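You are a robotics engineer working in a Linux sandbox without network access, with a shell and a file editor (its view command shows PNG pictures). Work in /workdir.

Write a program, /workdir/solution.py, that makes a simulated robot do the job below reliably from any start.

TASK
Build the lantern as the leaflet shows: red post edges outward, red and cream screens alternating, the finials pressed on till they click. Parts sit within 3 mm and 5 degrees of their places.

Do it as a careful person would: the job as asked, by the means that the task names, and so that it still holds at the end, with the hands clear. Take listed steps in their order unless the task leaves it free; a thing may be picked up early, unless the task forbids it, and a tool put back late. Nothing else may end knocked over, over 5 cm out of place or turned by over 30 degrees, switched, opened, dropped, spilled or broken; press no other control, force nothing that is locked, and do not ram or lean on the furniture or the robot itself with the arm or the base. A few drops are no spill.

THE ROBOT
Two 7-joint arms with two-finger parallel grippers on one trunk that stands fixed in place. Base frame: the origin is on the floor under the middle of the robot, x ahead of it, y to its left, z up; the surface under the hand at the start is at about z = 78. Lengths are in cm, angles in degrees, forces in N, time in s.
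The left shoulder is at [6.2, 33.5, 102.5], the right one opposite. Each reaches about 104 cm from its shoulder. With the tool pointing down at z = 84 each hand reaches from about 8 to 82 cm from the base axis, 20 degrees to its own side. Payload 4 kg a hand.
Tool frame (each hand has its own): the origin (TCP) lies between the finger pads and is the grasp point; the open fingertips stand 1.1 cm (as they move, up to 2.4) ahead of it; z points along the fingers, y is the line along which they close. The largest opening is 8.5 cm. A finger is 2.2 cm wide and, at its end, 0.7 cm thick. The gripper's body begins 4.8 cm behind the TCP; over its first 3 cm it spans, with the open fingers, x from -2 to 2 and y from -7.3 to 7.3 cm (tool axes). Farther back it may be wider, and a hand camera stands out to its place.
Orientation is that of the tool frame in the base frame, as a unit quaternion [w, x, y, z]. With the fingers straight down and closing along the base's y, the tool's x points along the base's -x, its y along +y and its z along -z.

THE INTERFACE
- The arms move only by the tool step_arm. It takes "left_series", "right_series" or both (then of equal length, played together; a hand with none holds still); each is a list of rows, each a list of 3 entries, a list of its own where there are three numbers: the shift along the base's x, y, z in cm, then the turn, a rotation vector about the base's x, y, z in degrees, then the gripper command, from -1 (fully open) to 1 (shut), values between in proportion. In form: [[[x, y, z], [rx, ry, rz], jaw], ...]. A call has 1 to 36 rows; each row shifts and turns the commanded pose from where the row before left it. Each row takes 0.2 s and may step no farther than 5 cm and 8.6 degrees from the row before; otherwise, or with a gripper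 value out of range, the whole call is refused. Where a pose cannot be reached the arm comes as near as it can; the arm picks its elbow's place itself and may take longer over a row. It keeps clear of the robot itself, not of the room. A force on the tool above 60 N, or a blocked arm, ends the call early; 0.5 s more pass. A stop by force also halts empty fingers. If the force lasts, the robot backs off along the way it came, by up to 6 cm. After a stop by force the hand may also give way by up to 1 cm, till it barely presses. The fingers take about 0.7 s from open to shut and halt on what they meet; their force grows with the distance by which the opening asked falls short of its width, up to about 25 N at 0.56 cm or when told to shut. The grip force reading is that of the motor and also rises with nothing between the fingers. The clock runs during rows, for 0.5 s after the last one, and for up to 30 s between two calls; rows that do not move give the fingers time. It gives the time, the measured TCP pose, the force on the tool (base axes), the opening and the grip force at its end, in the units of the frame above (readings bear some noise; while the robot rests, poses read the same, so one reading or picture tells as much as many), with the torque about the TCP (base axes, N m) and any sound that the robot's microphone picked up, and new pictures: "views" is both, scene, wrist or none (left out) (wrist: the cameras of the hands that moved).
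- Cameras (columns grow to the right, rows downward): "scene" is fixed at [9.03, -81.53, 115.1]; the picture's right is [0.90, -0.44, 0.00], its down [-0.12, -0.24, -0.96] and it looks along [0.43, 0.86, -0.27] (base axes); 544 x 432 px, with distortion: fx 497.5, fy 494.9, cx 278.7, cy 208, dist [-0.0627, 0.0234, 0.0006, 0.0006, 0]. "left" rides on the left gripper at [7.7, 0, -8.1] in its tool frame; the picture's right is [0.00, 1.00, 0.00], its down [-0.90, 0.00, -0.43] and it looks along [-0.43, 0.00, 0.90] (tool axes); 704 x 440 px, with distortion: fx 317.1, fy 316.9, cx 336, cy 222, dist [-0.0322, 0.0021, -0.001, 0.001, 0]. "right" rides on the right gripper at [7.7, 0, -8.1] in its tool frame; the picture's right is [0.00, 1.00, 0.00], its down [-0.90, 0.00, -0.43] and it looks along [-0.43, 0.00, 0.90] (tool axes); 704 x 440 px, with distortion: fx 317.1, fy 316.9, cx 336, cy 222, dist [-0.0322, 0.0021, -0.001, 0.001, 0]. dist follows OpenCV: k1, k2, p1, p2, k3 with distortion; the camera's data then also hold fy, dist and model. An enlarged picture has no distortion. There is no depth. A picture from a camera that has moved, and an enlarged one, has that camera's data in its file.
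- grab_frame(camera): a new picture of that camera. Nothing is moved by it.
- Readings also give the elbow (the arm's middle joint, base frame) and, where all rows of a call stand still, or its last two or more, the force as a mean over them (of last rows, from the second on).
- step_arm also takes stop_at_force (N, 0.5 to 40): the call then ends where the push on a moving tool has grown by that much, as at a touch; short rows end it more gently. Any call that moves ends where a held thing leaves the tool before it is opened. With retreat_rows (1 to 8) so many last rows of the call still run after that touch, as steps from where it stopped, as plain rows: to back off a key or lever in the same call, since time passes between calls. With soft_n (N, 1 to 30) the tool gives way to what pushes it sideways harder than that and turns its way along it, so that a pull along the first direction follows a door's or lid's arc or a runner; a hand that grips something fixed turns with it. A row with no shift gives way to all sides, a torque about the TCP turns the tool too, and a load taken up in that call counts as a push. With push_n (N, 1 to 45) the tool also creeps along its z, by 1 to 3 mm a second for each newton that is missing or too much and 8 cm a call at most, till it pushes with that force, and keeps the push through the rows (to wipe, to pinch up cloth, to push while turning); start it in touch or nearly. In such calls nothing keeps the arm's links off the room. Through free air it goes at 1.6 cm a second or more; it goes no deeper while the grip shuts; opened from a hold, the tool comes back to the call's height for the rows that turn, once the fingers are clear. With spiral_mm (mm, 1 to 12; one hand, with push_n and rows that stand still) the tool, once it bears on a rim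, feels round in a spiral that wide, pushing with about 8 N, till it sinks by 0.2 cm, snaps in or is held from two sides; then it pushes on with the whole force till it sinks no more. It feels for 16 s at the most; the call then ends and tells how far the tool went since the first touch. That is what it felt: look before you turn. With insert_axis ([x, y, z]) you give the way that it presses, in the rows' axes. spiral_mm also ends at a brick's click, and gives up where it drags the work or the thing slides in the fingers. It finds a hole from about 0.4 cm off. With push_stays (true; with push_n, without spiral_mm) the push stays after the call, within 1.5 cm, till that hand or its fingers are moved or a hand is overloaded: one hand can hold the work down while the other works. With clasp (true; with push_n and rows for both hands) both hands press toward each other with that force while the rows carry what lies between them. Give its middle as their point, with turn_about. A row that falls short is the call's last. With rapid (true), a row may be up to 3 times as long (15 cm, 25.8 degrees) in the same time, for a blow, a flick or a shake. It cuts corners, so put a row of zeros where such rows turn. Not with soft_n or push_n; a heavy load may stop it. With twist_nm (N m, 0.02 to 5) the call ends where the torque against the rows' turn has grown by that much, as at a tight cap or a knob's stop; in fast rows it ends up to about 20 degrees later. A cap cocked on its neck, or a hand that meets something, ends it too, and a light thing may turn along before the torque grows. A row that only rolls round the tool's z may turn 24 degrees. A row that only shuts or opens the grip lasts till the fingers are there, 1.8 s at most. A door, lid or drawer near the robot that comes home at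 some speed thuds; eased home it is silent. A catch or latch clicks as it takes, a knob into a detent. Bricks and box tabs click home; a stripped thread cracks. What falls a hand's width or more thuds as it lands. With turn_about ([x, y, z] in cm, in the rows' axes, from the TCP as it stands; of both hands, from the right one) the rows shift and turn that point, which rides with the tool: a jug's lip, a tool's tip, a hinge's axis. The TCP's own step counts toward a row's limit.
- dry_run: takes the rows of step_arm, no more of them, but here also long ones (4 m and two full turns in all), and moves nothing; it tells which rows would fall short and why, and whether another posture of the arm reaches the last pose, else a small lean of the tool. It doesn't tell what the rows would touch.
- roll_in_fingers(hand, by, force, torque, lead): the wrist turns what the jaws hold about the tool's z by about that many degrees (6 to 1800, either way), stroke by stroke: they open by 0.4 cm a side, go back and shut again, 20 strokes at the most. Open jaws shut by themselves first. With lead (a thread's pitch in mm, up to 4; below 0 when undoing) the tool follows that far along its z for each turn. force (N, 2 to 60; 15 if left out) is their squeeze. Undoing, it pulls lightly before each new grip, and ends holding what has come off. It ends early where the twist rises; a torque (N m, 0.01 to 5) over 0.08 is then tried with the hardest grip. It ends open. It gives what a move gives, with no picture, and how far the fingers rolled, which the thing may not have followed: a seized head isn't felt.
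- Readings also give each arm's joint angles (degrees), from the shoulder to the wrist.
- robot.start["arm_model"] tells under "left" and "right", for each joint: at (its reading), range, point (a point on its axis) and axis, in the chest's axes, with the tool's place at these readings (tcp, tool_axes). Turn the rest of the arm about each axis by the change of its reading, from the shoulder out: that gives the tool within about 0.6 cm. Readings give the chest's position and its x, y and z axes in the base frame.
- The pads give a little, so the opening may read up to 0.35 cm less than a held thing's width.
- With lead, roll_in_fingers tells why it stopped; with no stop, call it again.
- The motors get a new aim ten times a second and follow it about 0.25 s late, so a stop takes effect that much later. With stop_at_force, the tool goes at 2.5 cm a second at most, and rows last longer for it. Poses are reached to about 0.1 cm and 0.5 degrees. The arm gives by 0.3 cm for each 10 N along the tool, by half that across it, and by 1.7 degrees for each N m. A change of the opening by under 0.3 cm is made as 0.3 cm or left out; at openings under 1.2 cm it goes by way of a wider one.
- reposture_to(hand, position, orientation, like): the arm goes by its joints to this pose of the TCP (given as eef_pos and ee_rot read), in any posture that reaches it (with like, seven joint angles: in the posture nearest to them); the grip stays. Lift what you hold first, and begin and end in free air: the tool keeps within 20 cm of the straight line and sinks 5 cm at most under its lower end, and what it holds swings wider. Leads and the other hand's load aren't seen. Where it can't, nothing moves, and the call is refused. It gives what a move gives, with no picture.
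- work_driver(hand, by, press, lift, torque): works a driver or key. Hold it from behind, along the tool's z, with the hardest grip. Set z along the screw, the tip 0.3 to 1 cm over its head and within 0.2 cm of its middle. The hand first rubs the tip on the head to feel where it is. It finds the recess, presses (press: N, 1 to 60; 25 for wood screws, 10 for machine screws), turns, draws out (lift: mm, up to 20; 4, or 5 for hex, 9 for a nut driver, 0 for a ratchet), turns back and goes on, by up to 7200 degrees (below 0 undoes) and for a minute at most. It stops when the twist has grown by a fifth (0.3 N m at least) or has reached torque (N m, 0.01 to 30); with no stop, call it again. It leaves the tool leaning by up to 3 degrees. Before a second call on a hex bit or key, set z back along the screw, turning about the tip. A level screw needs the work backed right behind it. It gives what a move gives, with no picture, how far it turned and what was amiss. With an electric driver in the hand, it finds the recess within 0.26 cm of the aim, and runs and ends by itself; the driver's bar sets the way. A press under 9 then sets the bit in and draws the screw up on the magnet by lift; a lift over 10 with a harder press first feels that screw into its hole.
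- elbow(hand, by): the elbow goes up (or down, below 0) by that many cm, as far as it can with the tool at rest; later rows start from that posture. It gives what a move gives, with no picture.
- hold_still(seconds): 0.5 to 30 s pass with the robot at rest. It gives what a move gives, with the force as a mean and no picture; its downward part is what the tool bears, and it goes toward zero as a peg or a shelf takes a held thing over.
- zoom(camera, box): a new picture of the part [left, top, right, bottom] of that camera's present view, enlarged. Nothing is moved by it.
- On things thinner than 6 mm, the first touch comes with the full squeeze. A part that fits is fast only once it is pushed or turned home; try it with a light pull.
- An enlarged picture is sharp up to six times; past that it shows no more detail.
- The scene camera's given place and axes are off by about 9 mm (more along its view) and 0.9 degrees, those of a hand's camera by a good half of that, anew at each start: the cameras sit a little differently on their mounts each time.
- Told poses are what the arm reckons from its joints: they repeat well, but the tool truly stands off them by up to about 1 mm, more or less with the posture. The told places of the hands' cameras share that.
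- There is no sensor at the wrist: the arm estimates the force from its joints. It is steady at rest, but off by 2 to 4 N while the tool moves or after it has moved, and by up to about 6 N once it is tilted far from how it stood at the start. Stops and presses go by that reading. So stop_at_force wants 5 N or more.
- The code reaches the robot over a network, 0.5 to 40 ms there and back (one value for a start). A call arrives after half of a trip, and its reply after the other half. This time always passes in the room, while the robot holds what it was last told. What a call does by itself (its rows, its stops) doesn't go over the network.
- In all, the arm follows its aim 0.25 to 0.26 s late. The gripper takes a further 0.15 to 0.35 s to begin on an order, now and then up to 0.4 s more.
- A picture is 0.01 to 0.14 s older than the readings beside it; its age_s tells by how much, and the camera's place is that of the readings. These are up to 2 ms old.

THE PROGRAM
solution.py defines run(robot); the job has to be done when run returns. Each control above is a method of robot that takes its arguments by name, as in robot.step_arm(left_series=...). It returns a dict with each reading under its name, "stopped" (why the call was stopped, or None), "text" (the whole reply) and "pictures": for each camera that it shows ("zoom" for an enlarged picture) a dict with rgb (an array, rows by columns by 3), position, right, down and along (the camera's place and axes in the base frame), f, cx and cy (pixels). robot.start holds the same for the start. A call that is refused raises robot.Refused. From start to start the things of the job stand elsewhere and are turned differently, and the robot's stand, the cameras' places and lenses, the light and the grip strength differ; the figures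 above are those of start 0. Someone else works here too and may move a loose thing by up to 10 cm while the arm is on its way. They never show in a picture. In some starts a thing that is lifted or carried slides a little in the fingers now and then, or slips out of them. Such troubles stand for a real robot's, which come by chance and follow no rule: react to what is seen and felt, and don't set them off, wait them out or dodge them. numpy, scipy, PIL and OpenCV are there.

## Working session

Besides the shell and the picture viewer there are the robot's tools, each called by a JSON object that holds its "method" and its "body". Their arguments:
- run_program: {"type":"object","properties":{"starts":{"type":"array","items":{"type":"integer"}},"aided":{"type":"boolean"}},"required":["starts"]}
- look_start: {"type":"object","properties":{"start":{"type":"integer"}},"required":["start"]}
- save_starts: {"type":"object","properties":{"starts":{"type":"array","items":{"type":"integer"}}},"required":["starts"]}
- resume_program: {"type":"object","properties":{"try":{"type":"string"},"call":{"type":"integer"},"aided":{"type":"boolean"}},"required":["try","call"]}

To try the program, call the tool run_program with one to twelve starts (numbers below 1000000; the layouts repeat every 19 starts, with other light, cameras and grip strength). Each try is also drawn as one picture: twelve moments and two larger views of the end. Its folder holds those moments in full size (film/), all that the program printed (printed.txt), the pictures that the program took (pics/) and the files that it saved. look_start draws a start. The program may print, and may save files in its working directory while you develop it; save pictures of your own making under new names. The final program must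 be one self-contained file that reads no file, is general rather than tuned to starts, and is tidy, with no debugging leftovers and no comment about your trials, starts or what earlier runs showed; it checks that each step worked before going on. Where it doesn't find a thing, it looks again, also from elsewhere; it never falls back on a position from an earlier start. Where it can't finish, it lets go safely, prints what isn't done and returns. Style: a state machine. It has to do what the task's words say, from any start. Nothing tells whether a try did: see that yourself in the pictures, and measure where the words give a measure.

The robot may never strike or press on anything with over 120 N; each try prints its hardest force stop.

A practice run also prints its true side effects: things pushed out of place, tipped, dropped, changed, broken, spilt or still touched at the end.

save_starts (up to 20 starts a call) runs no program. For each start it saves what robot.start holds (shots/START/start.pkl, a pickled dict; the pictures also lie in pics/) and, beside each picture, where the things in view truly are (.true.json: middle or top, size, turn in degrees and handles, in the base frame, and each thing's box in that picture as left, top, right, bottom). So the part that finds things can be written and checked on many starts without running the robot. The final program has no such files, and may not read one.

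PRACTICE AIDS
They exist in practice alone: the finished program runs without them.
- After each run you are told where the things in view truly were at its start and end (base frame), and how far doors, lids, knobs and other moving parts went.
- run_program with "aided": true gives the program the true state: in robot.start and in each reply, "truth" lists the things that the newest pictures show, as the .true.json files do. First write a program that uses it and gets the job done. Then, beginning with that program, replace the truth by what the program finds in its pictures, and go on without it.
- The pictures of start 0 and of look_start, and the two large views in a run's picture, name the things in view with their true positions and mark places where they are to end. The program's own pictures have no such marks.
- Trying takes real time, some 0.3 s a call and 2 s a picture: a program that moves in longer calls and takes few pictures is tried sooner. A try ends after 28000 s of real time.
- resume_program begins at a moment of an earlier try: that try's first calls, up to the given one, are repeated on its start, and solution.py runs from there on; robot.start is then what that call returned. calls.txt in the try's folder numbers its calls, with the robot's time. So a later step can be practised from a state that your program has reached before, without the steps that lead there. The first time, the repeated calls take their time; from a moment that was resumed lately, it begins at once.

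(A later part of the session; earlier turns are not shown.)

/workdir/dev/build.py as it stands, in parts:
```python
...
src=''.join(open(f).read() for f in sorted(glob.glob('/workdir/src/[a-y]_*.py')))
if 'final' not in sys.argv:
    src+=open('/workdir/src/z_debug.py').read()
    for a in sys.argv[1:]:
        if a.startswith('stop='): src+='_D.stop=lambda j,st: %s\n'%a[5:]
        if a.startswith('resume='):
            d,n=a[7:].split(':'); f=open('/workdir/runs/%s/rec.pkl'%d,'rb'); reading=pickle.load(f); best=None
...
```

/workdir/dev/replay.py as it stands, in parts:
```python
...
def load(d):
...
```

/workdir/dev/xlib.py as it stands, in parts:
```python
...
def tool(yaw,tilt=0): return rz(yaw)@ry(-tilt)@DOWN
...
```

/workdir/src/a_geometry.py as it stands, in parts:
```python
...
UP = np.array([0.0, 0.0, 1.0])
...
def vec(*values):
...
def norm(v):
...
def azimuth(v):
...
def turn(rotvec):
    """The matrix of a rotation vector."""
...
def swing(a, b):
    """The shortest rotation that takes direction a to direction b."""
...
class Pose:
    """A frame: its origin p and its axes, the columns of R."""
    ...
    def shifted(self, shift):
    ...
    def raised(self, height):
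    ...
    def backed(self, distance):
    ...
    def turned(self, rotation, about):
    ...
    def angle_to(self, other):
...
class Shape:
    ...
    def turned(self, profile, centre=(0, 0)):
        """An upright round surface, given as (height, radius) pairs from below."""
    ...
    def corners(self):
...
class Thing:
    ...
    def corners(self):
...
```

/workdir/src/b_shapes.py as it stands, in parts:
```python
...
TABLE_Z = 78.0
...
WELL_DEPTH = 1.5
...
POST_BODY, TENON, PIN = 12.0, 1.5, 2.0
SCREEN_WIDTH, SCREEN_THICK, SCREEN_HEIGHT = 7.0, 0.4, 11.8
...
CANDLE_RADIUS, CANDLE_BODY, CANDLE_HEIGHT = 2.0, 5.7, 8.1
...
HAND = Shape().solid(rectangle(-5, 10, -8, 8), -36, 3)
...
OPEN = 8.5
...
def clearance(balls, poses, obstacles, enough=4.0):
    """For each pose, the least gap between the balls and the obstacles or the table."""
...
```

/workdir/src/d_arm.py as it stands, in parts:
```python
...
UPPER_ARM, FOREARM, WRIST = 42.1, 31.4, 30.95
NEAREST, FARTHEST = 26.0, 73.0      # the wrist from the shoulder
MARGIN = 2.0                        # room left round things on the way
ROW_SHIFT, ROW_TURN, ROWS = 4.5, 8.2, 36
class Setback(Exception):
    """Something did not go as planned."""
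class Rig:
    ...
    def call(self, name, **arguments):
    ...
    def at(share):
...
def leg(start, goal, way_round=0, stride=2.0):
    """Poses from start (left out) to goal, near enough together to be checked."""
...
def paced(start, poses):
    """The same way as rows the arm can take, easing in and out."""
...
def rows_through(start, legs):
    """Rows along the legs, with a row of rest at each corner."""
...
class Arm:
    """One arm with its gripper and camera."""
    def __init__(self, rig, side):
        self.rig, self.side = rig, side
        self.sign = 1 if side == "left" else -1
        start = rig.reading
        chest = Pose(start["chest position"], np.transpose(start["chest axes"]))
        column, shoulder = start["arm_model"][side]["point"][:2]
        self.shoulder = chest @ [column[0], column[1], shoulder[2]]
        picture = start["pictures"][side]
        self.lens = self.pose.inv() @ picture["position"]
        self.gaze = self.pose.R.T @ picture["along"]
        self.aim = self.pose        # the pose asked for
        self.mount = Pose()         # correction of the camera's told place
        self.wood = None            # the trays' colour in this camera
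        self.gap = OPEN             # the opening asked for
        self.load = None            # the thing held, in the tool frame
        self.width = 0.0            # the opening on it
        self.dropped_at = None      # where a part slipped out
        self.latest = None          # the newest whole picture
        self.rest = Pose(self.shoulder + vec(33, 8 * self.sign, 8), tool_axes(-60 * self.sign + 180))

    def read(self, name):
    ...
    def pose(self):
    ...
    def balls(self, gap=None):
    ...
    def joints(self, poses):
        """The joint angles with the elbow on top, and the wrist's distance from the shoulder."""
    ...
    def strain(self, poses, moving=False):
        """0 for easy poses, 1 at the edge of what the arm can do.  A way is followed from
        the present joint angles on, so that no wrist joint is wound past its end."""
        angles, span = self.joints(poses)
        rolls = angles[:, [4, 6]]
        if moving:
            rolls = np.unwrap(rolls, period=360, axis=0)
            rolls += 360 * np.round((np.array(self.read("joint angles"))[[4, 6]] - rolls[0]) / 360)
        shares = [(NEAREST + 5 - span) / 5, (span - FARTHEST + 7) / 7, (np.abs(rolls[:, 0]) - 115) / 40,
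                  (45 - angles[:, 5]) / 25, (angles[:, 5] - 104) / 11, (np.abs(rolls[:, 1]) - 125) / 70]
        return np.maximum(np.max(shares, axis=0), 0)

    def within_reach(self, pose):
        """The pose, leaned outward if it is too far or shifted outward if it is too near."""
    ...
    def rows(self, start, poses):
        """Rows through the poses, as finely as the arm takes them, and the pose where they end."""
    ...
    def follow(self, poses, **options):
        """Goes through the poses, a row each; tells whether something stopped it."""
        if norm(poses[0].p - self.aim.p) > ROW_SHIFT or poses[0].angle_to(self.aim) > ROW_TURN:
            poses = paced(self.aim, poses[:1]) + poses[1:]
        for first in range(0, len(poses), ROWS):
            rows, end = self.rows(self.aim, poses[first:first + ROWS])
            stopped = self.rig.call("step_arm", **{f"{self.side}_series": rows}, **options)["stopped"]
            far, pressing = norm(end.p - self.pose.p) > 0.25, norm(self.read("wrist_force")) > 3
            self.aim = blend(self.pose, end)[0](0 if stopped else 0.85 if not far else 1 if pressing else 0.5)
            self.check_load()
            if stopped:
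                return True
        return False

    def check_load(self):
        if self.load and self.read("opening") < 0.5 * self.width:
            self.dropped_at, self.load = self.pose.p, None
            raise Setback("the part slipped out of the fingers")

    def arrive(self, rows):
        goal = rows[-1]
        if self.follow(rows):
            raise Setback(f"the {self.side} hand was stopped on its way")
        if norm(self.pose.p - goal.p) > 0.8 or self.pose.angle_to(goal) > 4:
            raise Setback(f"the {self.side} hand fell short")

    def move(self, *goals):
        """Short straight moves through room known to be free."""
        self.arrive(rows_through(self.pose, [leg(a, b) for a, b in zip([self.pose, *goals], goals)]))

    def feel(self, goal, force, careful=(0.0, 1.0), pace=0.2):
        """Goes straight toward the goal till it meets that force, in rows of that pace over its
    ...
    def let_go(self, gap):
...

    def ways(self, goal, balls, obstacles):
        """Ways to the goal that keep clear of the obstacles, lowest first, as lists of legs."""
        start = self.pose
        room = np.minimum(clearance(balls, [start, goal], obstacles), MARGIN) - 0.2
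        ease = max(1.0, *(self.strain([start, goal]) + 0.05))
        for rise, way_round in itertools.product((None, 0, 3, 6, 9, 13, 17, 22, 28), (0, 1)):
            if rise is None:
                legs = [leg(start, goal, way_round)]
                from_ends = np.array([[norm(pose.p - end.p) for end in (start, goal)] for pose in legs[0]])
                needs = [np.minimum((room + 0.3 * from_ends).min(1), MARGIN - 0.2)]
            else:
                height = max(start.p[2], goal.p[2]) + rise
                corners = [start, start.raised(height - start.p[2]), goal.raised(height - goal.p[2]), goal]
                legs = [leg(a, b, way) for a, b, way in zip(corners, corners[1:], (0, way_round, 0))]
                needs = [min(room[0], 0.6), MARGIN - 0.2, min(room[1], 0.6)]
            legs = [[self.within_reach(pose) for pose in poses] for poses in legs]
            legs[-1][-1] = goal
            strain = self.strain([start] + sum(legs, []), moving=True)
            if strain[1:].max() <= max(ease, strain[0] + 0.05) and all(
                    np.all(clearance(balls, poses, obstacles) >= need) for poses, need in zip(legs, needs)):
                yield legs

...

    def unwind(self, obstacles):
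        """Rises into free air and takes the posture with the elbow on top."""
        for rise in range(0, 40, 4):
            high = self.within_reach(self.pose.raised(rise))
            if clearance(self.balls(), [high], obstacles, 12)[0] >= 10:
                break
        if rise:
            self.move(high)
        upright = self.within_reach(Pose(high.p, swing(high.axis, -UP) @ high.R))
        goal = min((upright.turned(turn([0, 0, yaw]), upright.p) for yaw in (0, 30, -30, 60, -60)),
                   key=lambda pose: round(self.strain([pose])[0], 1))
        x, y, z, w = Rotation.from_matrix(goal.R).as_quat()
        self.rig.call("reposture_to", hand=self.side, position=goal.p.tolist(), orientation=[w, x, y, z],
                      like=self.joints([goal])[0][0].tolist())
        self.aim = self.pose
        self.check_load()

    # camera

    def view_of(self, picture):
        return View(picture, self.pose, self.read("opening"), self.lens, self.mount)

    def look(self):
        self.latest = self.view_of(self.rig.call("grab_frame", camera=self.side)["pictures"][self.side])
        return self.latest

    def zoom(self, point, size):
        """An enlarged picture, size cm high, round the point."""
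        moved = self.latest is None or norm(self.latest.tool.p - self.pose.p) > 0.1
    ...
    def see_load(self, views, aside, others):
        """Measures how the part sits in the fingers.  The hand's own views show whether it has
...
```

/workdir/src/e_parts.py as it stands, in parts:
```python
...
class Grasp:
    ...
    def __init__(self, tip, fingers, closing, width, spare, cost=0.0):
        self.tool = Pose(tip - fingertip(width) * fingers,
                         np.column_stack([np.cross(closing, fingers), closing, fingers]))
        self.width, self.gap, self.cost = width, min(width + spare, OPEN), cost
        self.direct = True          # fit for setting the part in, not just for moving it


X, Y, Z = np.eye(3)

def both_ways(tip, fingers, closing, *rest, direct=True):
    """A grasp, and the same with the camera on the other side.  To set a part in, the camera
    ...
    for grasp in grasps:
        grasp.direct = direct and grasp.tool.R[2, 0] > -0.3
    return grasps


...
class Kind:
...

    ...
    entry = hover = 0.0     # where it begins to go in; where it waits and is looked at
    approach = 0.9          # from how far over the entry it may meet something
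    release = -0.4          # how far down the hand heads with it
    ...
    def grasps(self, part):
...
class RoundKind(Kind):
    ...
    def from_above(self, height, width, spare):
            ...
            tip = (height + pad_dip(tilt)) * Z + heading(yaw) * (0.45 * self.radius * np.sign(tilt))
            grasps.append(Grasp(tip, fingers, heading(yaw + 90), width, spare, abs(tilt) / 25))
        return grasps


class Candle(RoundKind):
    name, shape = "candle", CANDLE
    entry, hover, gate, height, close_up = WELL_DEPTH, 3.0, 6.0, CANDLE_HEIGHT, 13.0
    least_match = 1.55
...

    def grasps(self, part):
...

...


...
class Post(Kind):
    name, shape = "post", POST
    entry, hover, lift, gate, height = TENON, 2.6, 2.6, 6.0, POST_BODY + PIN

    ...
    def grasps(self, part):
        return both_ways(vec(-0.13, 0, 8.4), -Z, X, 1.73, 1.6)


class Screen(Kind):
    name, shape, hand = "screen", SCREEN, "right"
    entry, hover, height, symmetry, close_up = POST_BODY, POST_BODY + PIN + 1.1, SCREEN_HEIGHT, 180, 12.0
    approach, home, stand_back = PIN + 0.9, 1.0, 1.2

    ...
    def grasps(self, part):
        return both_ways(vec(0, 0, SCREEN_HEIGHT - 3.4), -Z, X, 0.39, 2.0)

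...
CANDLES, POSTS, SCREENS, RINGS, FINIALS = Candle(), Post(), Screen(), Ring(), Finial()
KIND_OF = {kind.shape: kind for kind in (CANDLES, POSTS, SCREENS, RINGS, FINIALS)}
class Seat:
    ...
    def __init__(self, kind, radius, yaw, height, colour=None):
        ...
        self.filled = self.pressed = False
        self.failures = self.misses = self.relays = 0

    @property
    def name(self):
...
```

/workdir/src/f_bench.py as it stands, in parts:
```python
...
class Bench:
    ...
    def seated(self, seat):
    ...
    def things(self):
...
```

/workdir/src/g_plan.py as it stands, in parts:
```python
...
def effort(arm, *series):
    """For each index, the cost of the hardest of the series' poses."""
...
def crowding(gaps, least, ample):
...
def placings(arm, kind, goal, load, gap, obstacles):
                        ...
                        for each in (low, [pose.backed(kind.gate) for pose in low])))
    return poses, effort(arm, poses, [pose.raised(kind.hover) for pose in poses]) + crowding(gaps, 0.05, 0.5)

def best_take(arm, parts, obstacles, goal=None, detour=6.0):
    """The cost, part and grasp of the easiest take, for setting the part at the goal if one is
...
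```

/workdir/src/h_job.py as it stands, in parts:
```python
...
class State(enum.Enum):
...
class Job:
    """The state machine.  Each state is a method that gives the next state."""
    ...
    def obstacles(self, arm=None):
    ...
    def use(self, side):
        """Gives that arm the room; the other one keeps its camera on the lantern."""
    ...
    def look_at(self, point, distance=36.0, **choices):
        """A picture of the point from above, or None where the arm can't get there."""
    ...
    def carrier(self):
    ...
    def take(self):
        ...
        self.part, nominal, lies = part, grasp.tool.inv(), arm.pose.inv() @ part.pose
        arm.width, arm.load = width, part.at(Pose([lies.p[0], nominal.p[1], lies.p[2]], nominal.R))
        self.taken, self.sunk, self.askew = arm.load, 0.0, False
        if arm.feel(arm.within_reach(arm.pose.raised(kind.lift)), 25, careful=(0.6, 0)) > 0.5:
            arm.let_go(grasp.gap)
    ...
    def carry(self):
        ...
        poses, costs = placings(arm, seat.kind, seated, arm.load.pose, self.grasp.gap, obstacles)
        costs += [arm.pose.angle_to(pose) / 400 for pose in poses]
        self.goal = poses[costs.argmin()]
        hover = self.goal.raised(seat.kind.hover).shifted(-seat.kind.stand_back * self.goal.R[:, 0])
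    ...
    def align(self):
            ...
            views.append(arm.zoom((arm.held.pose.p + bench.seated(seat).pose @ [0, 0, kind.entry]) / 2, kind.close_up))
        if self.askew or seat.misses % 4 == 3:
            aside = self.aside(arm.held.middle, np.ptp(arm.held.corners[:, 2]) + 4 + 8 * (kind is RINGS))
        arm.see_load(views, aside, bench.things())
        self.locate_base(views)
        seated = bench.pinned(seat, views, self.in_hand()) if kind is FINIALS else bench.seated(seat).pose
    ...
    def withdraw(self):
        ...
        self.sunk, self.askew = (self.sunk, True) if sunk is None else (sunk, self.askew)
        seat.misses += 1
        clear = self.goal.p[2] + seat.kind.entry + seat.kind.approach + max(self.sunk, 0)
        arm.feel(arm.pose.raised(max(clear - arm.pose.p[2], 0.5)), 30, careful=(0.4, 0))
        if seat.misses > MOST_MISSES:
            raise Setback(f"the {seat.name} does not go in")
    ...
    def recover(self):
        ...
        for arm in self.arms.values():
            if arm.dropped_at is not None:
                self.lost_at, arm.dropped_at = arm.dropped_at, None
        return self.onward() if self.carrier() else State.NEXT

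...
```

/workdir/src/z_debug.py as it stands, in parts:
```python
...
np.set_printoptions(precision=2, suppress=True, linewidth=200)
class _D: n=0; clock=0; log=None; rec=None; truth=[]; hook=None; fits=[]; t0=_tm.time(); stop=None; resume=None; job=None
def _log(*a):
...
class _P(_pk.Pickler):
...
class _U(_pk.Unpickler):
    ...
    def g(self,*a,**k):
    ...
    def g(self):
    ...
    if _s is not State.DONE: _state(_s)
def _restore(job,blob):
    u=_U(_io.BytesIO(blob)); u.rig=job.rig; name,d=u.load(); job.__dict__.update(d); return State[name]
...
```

```bash
cd /workdir; cp -r src /tmp/src_015
python3 - <<'E'
import re
def sub(f,a,b,n=1):
    s=open(f).read(); assert s.count(a)>=1,(f,a); assert n!=1 or s.count(a)==1,(f,a,s.count(a)); open(f,'w').write(s.replace(a,b))
D='src/d_arm.py'
sub(D,'''        self.load = None            # the thing held, in the tool frame
        self.width = 0.0            # the opening on it
        self.dropped_at = None      # where a part slipped out
''','''        self.load = None            # the thing held, in the tool frame
        self.grasp = None           # how it was taken
        self.width = 0.0            # the opening on it
        self.dropped = None         # a part that slipped out, as it was last known
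''')
sub(D,'''        shares = [(NEAREST + 5 - span) / 5,''','''        wrists = np.array([pose.p - WRIST * pose.axis for pose in poses])
        apart = norm(wrists[:, :2] - self.shoulder[:2] * [1, -1])
        shares = [(APART + 6 - apart) / 6, (NEAREST + 5 - span) / 5,''')
sub(D,'''(span - FARTHEST + 7) / 7, (np.abs(rolls[:, 0]) - 115) / 40,
                  (45 - angles[:, 5]) / 25, (angles[:, 5] - 104) / 11, (np.abs(rolls[:, 1]) - 125) / 70]''','''(span - FARTHEST + 7) / 7,
                  (np.abs(rolls[:, 0]) - 115) / 40, (45 - angles[:, 5]) / 25, (angles[:, 5] - 104) / 11,
                  (np.abs(rolls[:, 1]) - 125) / 70]''')
sub(D,'''MARGIN = 2.0  ''','''APART = 21.0                        # the wrist from the other arm's column
MARGIN = 2.0  ''')
sub(D,'''            rows, end = self.rows(self.aim, poses[first:first + ROWS])
''','''            rows, end = self.rows(self.aim, poses[first:first + ROWS])
            held = self.load and self.held
''')
sub(D,'''            self.check_load()
            if stopped:''','''            self.check_load(held)
            if stopped:''')
sub(D,'''    def check_load(self):
        if self.load and self.read("opening") < 0.5 * self.width:
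            self.dropped_at, self.load = self.pose.p, None
''','''    def check_load(self, held):
        if self.load and self.read("opening") < min(0.6 * self.width, 0.4):
            self.dropped, self.load = held, None
''')
sub(D,'''        goal = rows[-1]
        if self.follow(rows):
            raise Setback(f"the {self.side} hand was stopped on its way")
        if norm(self.pose.p - goal.p) > 0.8 or self.pose.angle_to(goal) > 4:
            raise Setback(f"the {self.side} hand fell short")
''','''        goal = rows[-1]
        for _ in range(2):
            if self.follow(rows):
                raise Setback(f"the {self.side} hand was stopped on its way")
            if norm(self.pose.p - goal.p) < 0.8 and self.pose.angle_to(goal) < 4:
                return
            if norm(self.read("wrist_force")) > 10 or norm(self.pose.p - goal.p) > 3:
                break
            self.aim, rows = self.pose, rows_through(self.pose, [leg(self.pose, goal)])
        raise Setback(f"the {self.side} hand fell short")
''')
sub(D,'''    def ways(self, goal, balls, obstacles):
        """Ways to the goal that keep clear of the obstacles, lowest first, as lists of legs."""
        start = self.pose
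''','''    def ways(self, goal, balls, obstacles):
        """Ways to the goal that keep clear of the obstacles, lowest first, as lists of legs.

        A part that could hang lower in the fingers is given room for that too.
        """
        start, sag = self.pose, self.grasp.sag if self.load else 0
        sagged = np.vstack([balls, self.load.at(self.load.pose.backed(sag)).balls]) if sag else balls
''')
sub(D,'''itertools.product((None, 0, 3, 6, 9, 13, 17, 22, 28), (0, 1)):''','''itertools.product((None, 0, 3, 6, 9, 13, 17, 22, 28)[bool(sag):], (0, 1)):''')
sub(D,'''                    np.all(clearance(balls, poses, obstacles) >= need) for poses, need in zip(legs, needs)):''','''                    np.all(clearance(body, poses, obstacles) >= need)
                    for body, poses, need in zip((balls, sagged, balls), legs, needs)):''')
s=open(D).read()
a=s.index('    def unwind(self'); b=s.index('    # camera')
s=s[:a]+'''    def unwind(self, obstacles):
        """Rises into free air and takes the posture with the elbow on top; where that is refused,
        does it at the resting place, where the upper arm stands upright."""
        for rise in range(0, 40, 4):
            high = self.within_reach(self.pose.raised(rise))
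            if clearance(self.balls(), [high], obstacles, 12)[0] >= 10:
                break
        if rise:
            self.move(high)
        upright = self.within_reach(Pose(high.p, swing(high.axis, -UP) @ high.R))
        try:
            self.reposture(upright)
        except Setback:
            resting = Pose([*self.rest.p[:2], max(high.p[2], self.rest.p[2])], upright.R)
            self.follow(paced(self.pose, [self.within_reach(pose) for pose in leg(self.pose, resting)]))
            self.reposture(resting)

    def reposture(self, pose):
        goal = min((pose.turned(turn([0, 0, yaw]), pose.p) for yaw in (0, 30, -30, 60, -60)),
                   key=lambda each: round(self.strain([each])[0], 1))
        x, y, z, w = Rotation.from_matrix(goal.R).as_quat().tolist()
        held = self.load and self.held
        self.rig.call("reposture_to", hand=self.side, position=goal.p.tolist(), orientation=[w, x, y, z],
                      like=self.joints([goal])[0][0].tolist())
        self.aim = self.pose
        self.check_load(held)

'''+s[b:]
open(D,'w').write(s)

P='src/e_parts.py'
sub(P,'''        self.direct = True          # fit for setting the part in, not just for moving it
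''','''        self.direct = True          # fit for setting the part in, not just for moving it
        self.sag = 0.0              # how far the part could slide toward its foot and still be held
''')
sub(P,'''def both_ways(tip, fingers, closing, *rest, direct=True):''','''def both_ways(tip, fingers, closing, *rest, direct=True, sag=0.0):''')
sub(P,'''        grasp.direct = direct and grasp.tool.R[2, 0] > -0.3
''','''        grasp.direct, grasp.sag = direct and grasp.tool.R[2, 0] > -0.3, sag
''')
sub(P,'''abs(tilt) / 25))
        return grasps
''','''abs(tilt) / 25))
            grasps[-1].sag = self.sag
        return grasps
''')
sub(P,'''    approach = 0.9  ''','''    sag = 0.0               # how far it could slide down and still be held from above
    approach = 0.9  ''')
sub(P,'''    entry, hover, gate, height, close_up = WELL_DEPTH, 3.0, 6.0, CANDLE_HEIGHT, 13.0''','''    entry, hover, sag, gate, height, close_up = WELL_DEPTH, 5.5, 3.1, 6.0, CANDLE_HEIGHT, 13.0''')
sub(P,'''    entry, hover, lift, gate, height = TENON, 2.6, 2.6, 6.0, POST_BODY + PIN''','''    entry, hover, sag, lift, gate, height = TENON, 5.8, 3.6, 2.6, 6.0, POST_BODY + PIN''')
sub(P,'''both_ways(vec(-0.13, 0, 8.4), -Z, X, 1.73, 1.6)''','''both_ways(vec(-0.13, 0, POST_BODY - self.sag), -Z, X, 1.73, 1.6, sag=self.sag)''')
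sub(P,'''POST_BODY, POST_BODY + PIN + 1.1, SCREEN_HEIGHT, 180, 12.0
    approach, home, stand_back = PIN + 0.9, 1.0, 1.2''','''POST_BODY, POST_BODY + PIN + 4.0, SCREEN_HEIGHT, 180, 12.0
    sag, approach, home, stand_back = 3.4, PIN + 0.9, 1.0, 1.2''')
sub(P,'''both_ways(vec(0, 0, SCREEN_HEIGHT - 3.4), -Z, X, 0.39, 2.0)''','''both_ways(vec(0, 0, SCREEN_HEIGHT - self.sag), -Z, X, 0.39, 2.0, sag=self.sag)''')
sub(P,'''        self.failures = self.misses = self.relays = 0
''','''        self.failures = self.misses = self.relays = 0
        self.awkward = []           # poses of the hand from which the part would not go in
''')
G='src/g_plan.py'
sub(G,'''effort(arm, poses, [pose.raised(kind.hover) for pose in poses]) + crowding(gaps, 0.05, 0.5)''','''effort(arm, poses, [pose.raised(kind.hover - kind.sag) for pose in poses]) + crowding(gaps, 0.05, 0.5)''')
H='src/h_job.py'
sub(H,'''        arm.width, arm.load = width, part.at(''','''        arm.grasp, arm.width, arm.load = grasp, width, part.at(''')
sub(H,'''        costs += [arm.pose.angle_to(pose) / 400 for pose in poses]
''','''        costs += [arm.pose.angle_to(pose) / 400 + sum(pose.angle_to(bad) < 35 for bad in seat.awkward) for pose in poses]
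''')
sub(H,'''        if self.askew or seat.misses % 4 == 3:
            aside = self.aside(arm.held.middle, np.ptp(arm.held.corners[:, 2]) + 4 + 8 * (kind is RINGS))
        arm.see_load(views, aside, bench.things())
''','''        doubtful = self.askew or seat.misses % 4 == 3
        if doubtful or kind.sag:
            aside = self.aside(arm.held.middle - kind.sag / 2 * UP,
                               np.ptp(arm.held.corners[:, 2]) + kind.sag + 4 + 8 * (kind is RINGS))
        arm.see_load(views, aside if doubtful else [], bench.things())
''')
sub(H,'''        seat.misses += 1
''','''        seat.misses += 1
        if seat.misses % 6 == 0:
            seat.awkward.append(self.goal)
''')
sub(H,'''            if arm.dropped_at is not None:
                self.lost_at, arm.dropped_at = arm.dropped_at, None
''','''            if arm.dropped:
                self.lost_at, arm.dropped = arm.dropped.middle, None
        if self.seat and self.goal and self.carrier():
            self.seat.awkward.append(self.goal)
''')
sub(H,'''        self.taken, self.sunk, self.askew = arm.load, 0.0, False
''','''        self.goal, self.taken, self.sunk, self.askew = None, arm.load, 0.0, False
''')
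E
cat dev/vl.py | head -60
```

```text
# offline helpers
import sys,glob,pickle,json,re,numpy as np
from PIL import Image,ImageDraw
for f in sorted(glob.glob('/workdir/src/[a-y]_*.py')): exec(compile(open(f).read(),f,'exec'))
np.set_printoptions(precision=3,suppress=True,linewidth=170)
def qpose(r,h):
    q=r[h+'_ee_rot']; return Pose(r[h+'_eef_pos'],Rotation.from_quat([q[1],q[2],q[3],q[0]]).as_matrix())
def lv(d,n,h=None,mount=None):
    p=pickle.load(open('/workdir/runs/%s/%s.pkl'%(d,n),'rb')); r=p['r']
    if h is None: h=min(('left','right'),key=lambda k:norm(np.array(r[k+'_eef_pos'])-p['position']))
    v=View(p,qpose(r,h),r[h+'_opening'],vec(7.7,0,-8.1),mount or Pose()); v.r=r; return v
def draw(v,things,others=(),k=1,crop=None,gamma=.7):
    im=(255*(v.rgb/255)**gamma).astype('uint8'); im=cv2.resize(im,None,fx=k,fy=k,interpolation=cv2.INTER_CUBIC)
    for t in things:
        tr=Trace(t,v,[o for o in others if o is not t],0)
        if len(tr.points):
            off,trust=tr.nearest(max(1,.04*tr.scale))
            for p,o,w in zip(tr.pixels,off,trust):
                good=abs(o)<1.3*max(1,.04*tr.scale) and w>.4
                cv2.circle(im,tuple(np.rint(((p+.5)*k-.5)*16).astype(int).tolist()),14,(0,255,255) if good else (255,0,255),-1,cv2.LINE_AA,4)
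    if crop is not None:
        c,w,h=crop; u=(v.project(np.array(c))*k).astype(int); x0=int(np.clip(u[0]-w//2,0,max(0,im.shape[1]-w))); y0=int(np.clip(u[1]-h//2,0,max(0,im.shape[0]-h))); im=im[y0:y0+h,x0:x0+w]
    return im
def sheet(ims,cols=2,out='/tmp/a.png',labels=None):
    h=max(i.shape[0] for i in ims); w=max(i.shape[1] for i in ims)
    M=np.zeros((h*((len(ims)+cols-1)//cols),w*cols,3),'uint8')
    for i,im in enumerate(ims):
        im=np.ascontiguousarray(im)
        if labels: cv2.putText(im,str(labels[i]),(3,14),0,.45,(0,255,0),1,cv2.LINE_AA)
        M[(i//cols)*h:(i//cols)*h+im.shape[0],(i%cols)*w:(i%cols)*w+im.shape[1]]=im
    Image.fromarray(M).save(out)
def truth(s):
    txt=open('/workdir/truth_all.txt').read().split('START ')[s%19+1]; out=[]
    for l in txt.split('\n')[1:]:
        m=re.match(r'\s*(.*?) (\[.*?\]) (\[.*?\]) (\S+) (\S+)',l)
        if m: out.append((m[1],np.array(eval(m[2])),float(m[4]),float(m[5])))
    return out
STARTS=[0,1,2,3,4,5,6,7,9,10,11,13]
def edge_resid(thing,views,others=()):
    """mean outward (right of edge direction seen from local +z) residual per straight edge, cm"""
    out={}
    E=np.array(thing.shape.edges)
    for tr in traces_of(thing,views,others,.3):
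        off,w=tr.nearest(max(1.2,.1*tr.scale)); loc=thing.pose.inv()@tr.points
        for p,o,ww,rate in zip(loc,off,w,tr.rates):
            if ww<.5: continue
            d=E[:,1]-E[:,0]; t=np.clip(((p-E[:,0])*d).sum(1)/(d*d).sum(1),0,1); dist=norm(E[:,0]+t[:,None]*d-p); k=dist.argmin()
            if dist[k]>1e-3: continue
            n=unit(np.cross(d[k],UP))
            if norm(n)<.5: n=vec(0,1,0)
            g=rate@(thing.pose.R@n)
            if abs(g)>.4*tr.scale: out.setdefault(k,[]).append(o/g)
    return out
```

```bash
cd /workdir; python3 - <<'E'
import re
f='src/z_debug.py'; s=open(f).read()
s=s.replace("class _D: n=0;","class _D: slide=0; drop={}; lifts=0; true_slide=0; cheat=False; random=None; dropping=None; n=0;")
s=s.replace("def _restore(job,blob):",'''_set_gap=Arm.set_gap
def _inj_gap(self,gap):
    j=_D.job
    if gap==0 and not self.load and j.part is not None and j.part in j.bench.loose:
        if _D.random is None: _D.random=np.random.default_rng(int(abs(self.pose.p[0])*1000))
        _D.true_slide=0; _D.lifts+=1; k=KIND_OF[j.part.shape]
    return _set_gap(self,gap)
_take=Job.take
def _inj_take(self):
    if _D.random is None: _D.random=np.random.default_rng(int(abs(self.bench.base.pose.p[0])*1000))
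    R=_D.random; g=self.grasp; k=KIND_OF[self.part.shape]; s=R.uniform(.8,g.sag-.4) if g.sag and R.random()<_D.slide else 0
    def gap(arm,w):
        if w==0 and s:
            part=min(self.bench.loose,key=lambda t:norm(t.middle-self.part.middle)); d=s*part.pose.axis
            arm.move(arm.pose.shifted(d)); part.pose=part.pose.shifted(d); _log('     INJECT slide %.2f'%s)
        return _set_gap(arm,w)
    Arm.set_gap=gap
    try: r=_take(self)
    finally: Arm.set_gap=_set_gap
    if s: self.arm.move(self.arm.pose.raised(s))
    _D.true_slide=s; c=_D.drop.get(k.name)
    if c:
        c[0]-=1
        if c[0]==0: c.pop(0); _D.dropping=R.choice([0,0,0,1,2,3,R.integers(4,16)]); _log('     INJECT drop at row',_D.dropping)
    return r
Job.take=_inj_take
_rows=Arm.rows
def _inj_rows(self,start,poses):
    rows,end=_rows(self,start,poses)
    import sys
    if _D.dropping is not None and self.load and sys._getframe(1).f_code.co_name=='follow' and len(rows)>6:
        k=min(_D.dropping,len(rows)-5); _D.dropping=None
        for row in rows[k:k+3]: row[2]=1-2*(self.width+1.0)/OPEN
    return rows,end
Arm.rows=_inj_rows
_align=Job.align
def _inj_align(self):
    r=_align(self); _log('     TRUE SLIDE %.2f'%_D.true_slide)
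    if _D.cheat and _D.true_slide and self.sunk==0: self.sunk=_D.true_slide; r=_align(self)
    return r
Job.align=_inj_align
def _restore(job,blob):''')
s=s.replace('''_set_gap=Arm.set_gap
def _inj_gap(self,gap):
    j=_D.job
    if gap==0 and not self.load and j.part is not None and j.part in j.bench.loose:
        if _D.random is None: _D.random=np.random.default_rng(int(abs(self.pose.p[0])*1000))
        _D.true_slide=0; _D.lifts+=1; k=KIND_OF[j.part.shape]
    return _set_gap(self,gap)
''','_set_gap=Arm.set_gap\n')
open(f,'w').write(s)
f='dev/build.py'; s=open(f).read()
s=s.replace("        if a.startswith('resume='):","        if a.startswith('set='): src+=a[4:]+'\\n'\n        if a.startswith('add='): src+=open(a[4:]).read()\n        if a.startswith('resume='):")
open(f,'w').write(s)
E
cat > dev/drops.py <<'E'
def _next(self):
    """drop one part after another and look at it"""
    b=self.bench; R=_D.random=_D.random or np.random.default_rng(int(abs(b.base.pose.p[0])*1000))
    for kind in (POSTS,POSTS,POSTS,SCREENS,SCREENS,SCREENS,RINGS):
        arm=self.use(kind.hand); parts=[p for p in b.loose if p.shape is kind.shape]; R.shuffle(parts)
        self.seat=[s for s in b.seats if s.kind is kind][R.integers(1 if kind is RINGS else 3)]
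        for p in parts:
            _,self.part,self.grasp=best_take(arm,[p],[t for t in self.obstacles() if t.shape is not HAND],b.seated(self.seat).pose)
            if self.part: break
        else: continue
        _D.drop={kind.name:[1]}; src=self.part.middle
        try: self.take(); self.carry()
        except Setback as e: _log('got',e)
        if arm.load: _log('NOT DROPPED'); arm.let_go(5); continue
        if not arm.dropped: continue
        arm.dropped=None; _D.dropping=None
        bb=_io.BytesIO(); _P(bb).dump(('NEXT',self.__dict__)); _pk.dump(('state',_D.n,bb.getvalue()),_D.rec)
        _log('DROPPED',kind.name,_D.n,src)
        point=np.r_[src[:2]+0.15*(b.base.pose.p-src)[:2],TABLE_Z+2]; out=azimuth(point-arm.shoulder)+180
        for off in (-120,0,120):
            try: self.look_at(point,36,tilts=(0,-10,-20),yaws=[out+off-20,out+off,out+off+20])
            except Setback as e: _log('got',e)
        _log('LOOKED',_D.n)
    return State.DONE
Job.next=_next
E
python3 dev/build.py add=dev/drops.py; python3 -c "
import json,glob
t=json.load(open(glob.glob('shots/0/pics/*right.true.json')[0])); print(t if isinstance(t,dict) else t[:4])" | cut -c1-900
```

```text
2502 lines
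{'time_s': 0.0, 'things': [{'name': 'lantern base', 'centre': [44.6, -2.9, 79.3], 'size': [20.4, 17.7, 2.7], 'yaw': 13.0, 'tilt': 0, 'foot_top_z': [78.0, 80.7], 'box': [419, 94, 566, 242]}, {'name': 'battery candle', 'centre': [39.5, 8.4, 80.0], 'size': [4.0, 4.0, 8.1], 'yaw': -16.0, 'tilt': 90, 'foot_top_z': [77.3, 82.7], 'box': [565, 118, 632, 163]}, {'name': 'top ring', 'centre': [40.1, -27.8, 80.5], 'size': [19.6, 17.0, 1.0], 'yaw': -95.0, 'tilt': 0, 'foot_top_z': [80.0, 81.0], 'box': [220, 61, 382, 210]}, {'name': 'lantern post', 'centre': [48.0, 32.1, 86.7], 'size': [1.7, 2.4, 15.5], 'yaw': -90.0, 'tilt': 0, 'foot_top_z': [79.0, 94.5]}, {'name': 'lantern screen', 'centre': [52.1, -34.0, 84.7], 'size': [7.0, 0.4, 11.8], 'yaw': -95.0, 'tilt': 0, 'foot_top_z': [78.8, 90.6], 'box': [211, 226, 287, 273]}, {'name': 'lantern post', 'centre': [48.0, 25.1, 86.7], 'size': [1.7, 2.4, 15.5], '
```

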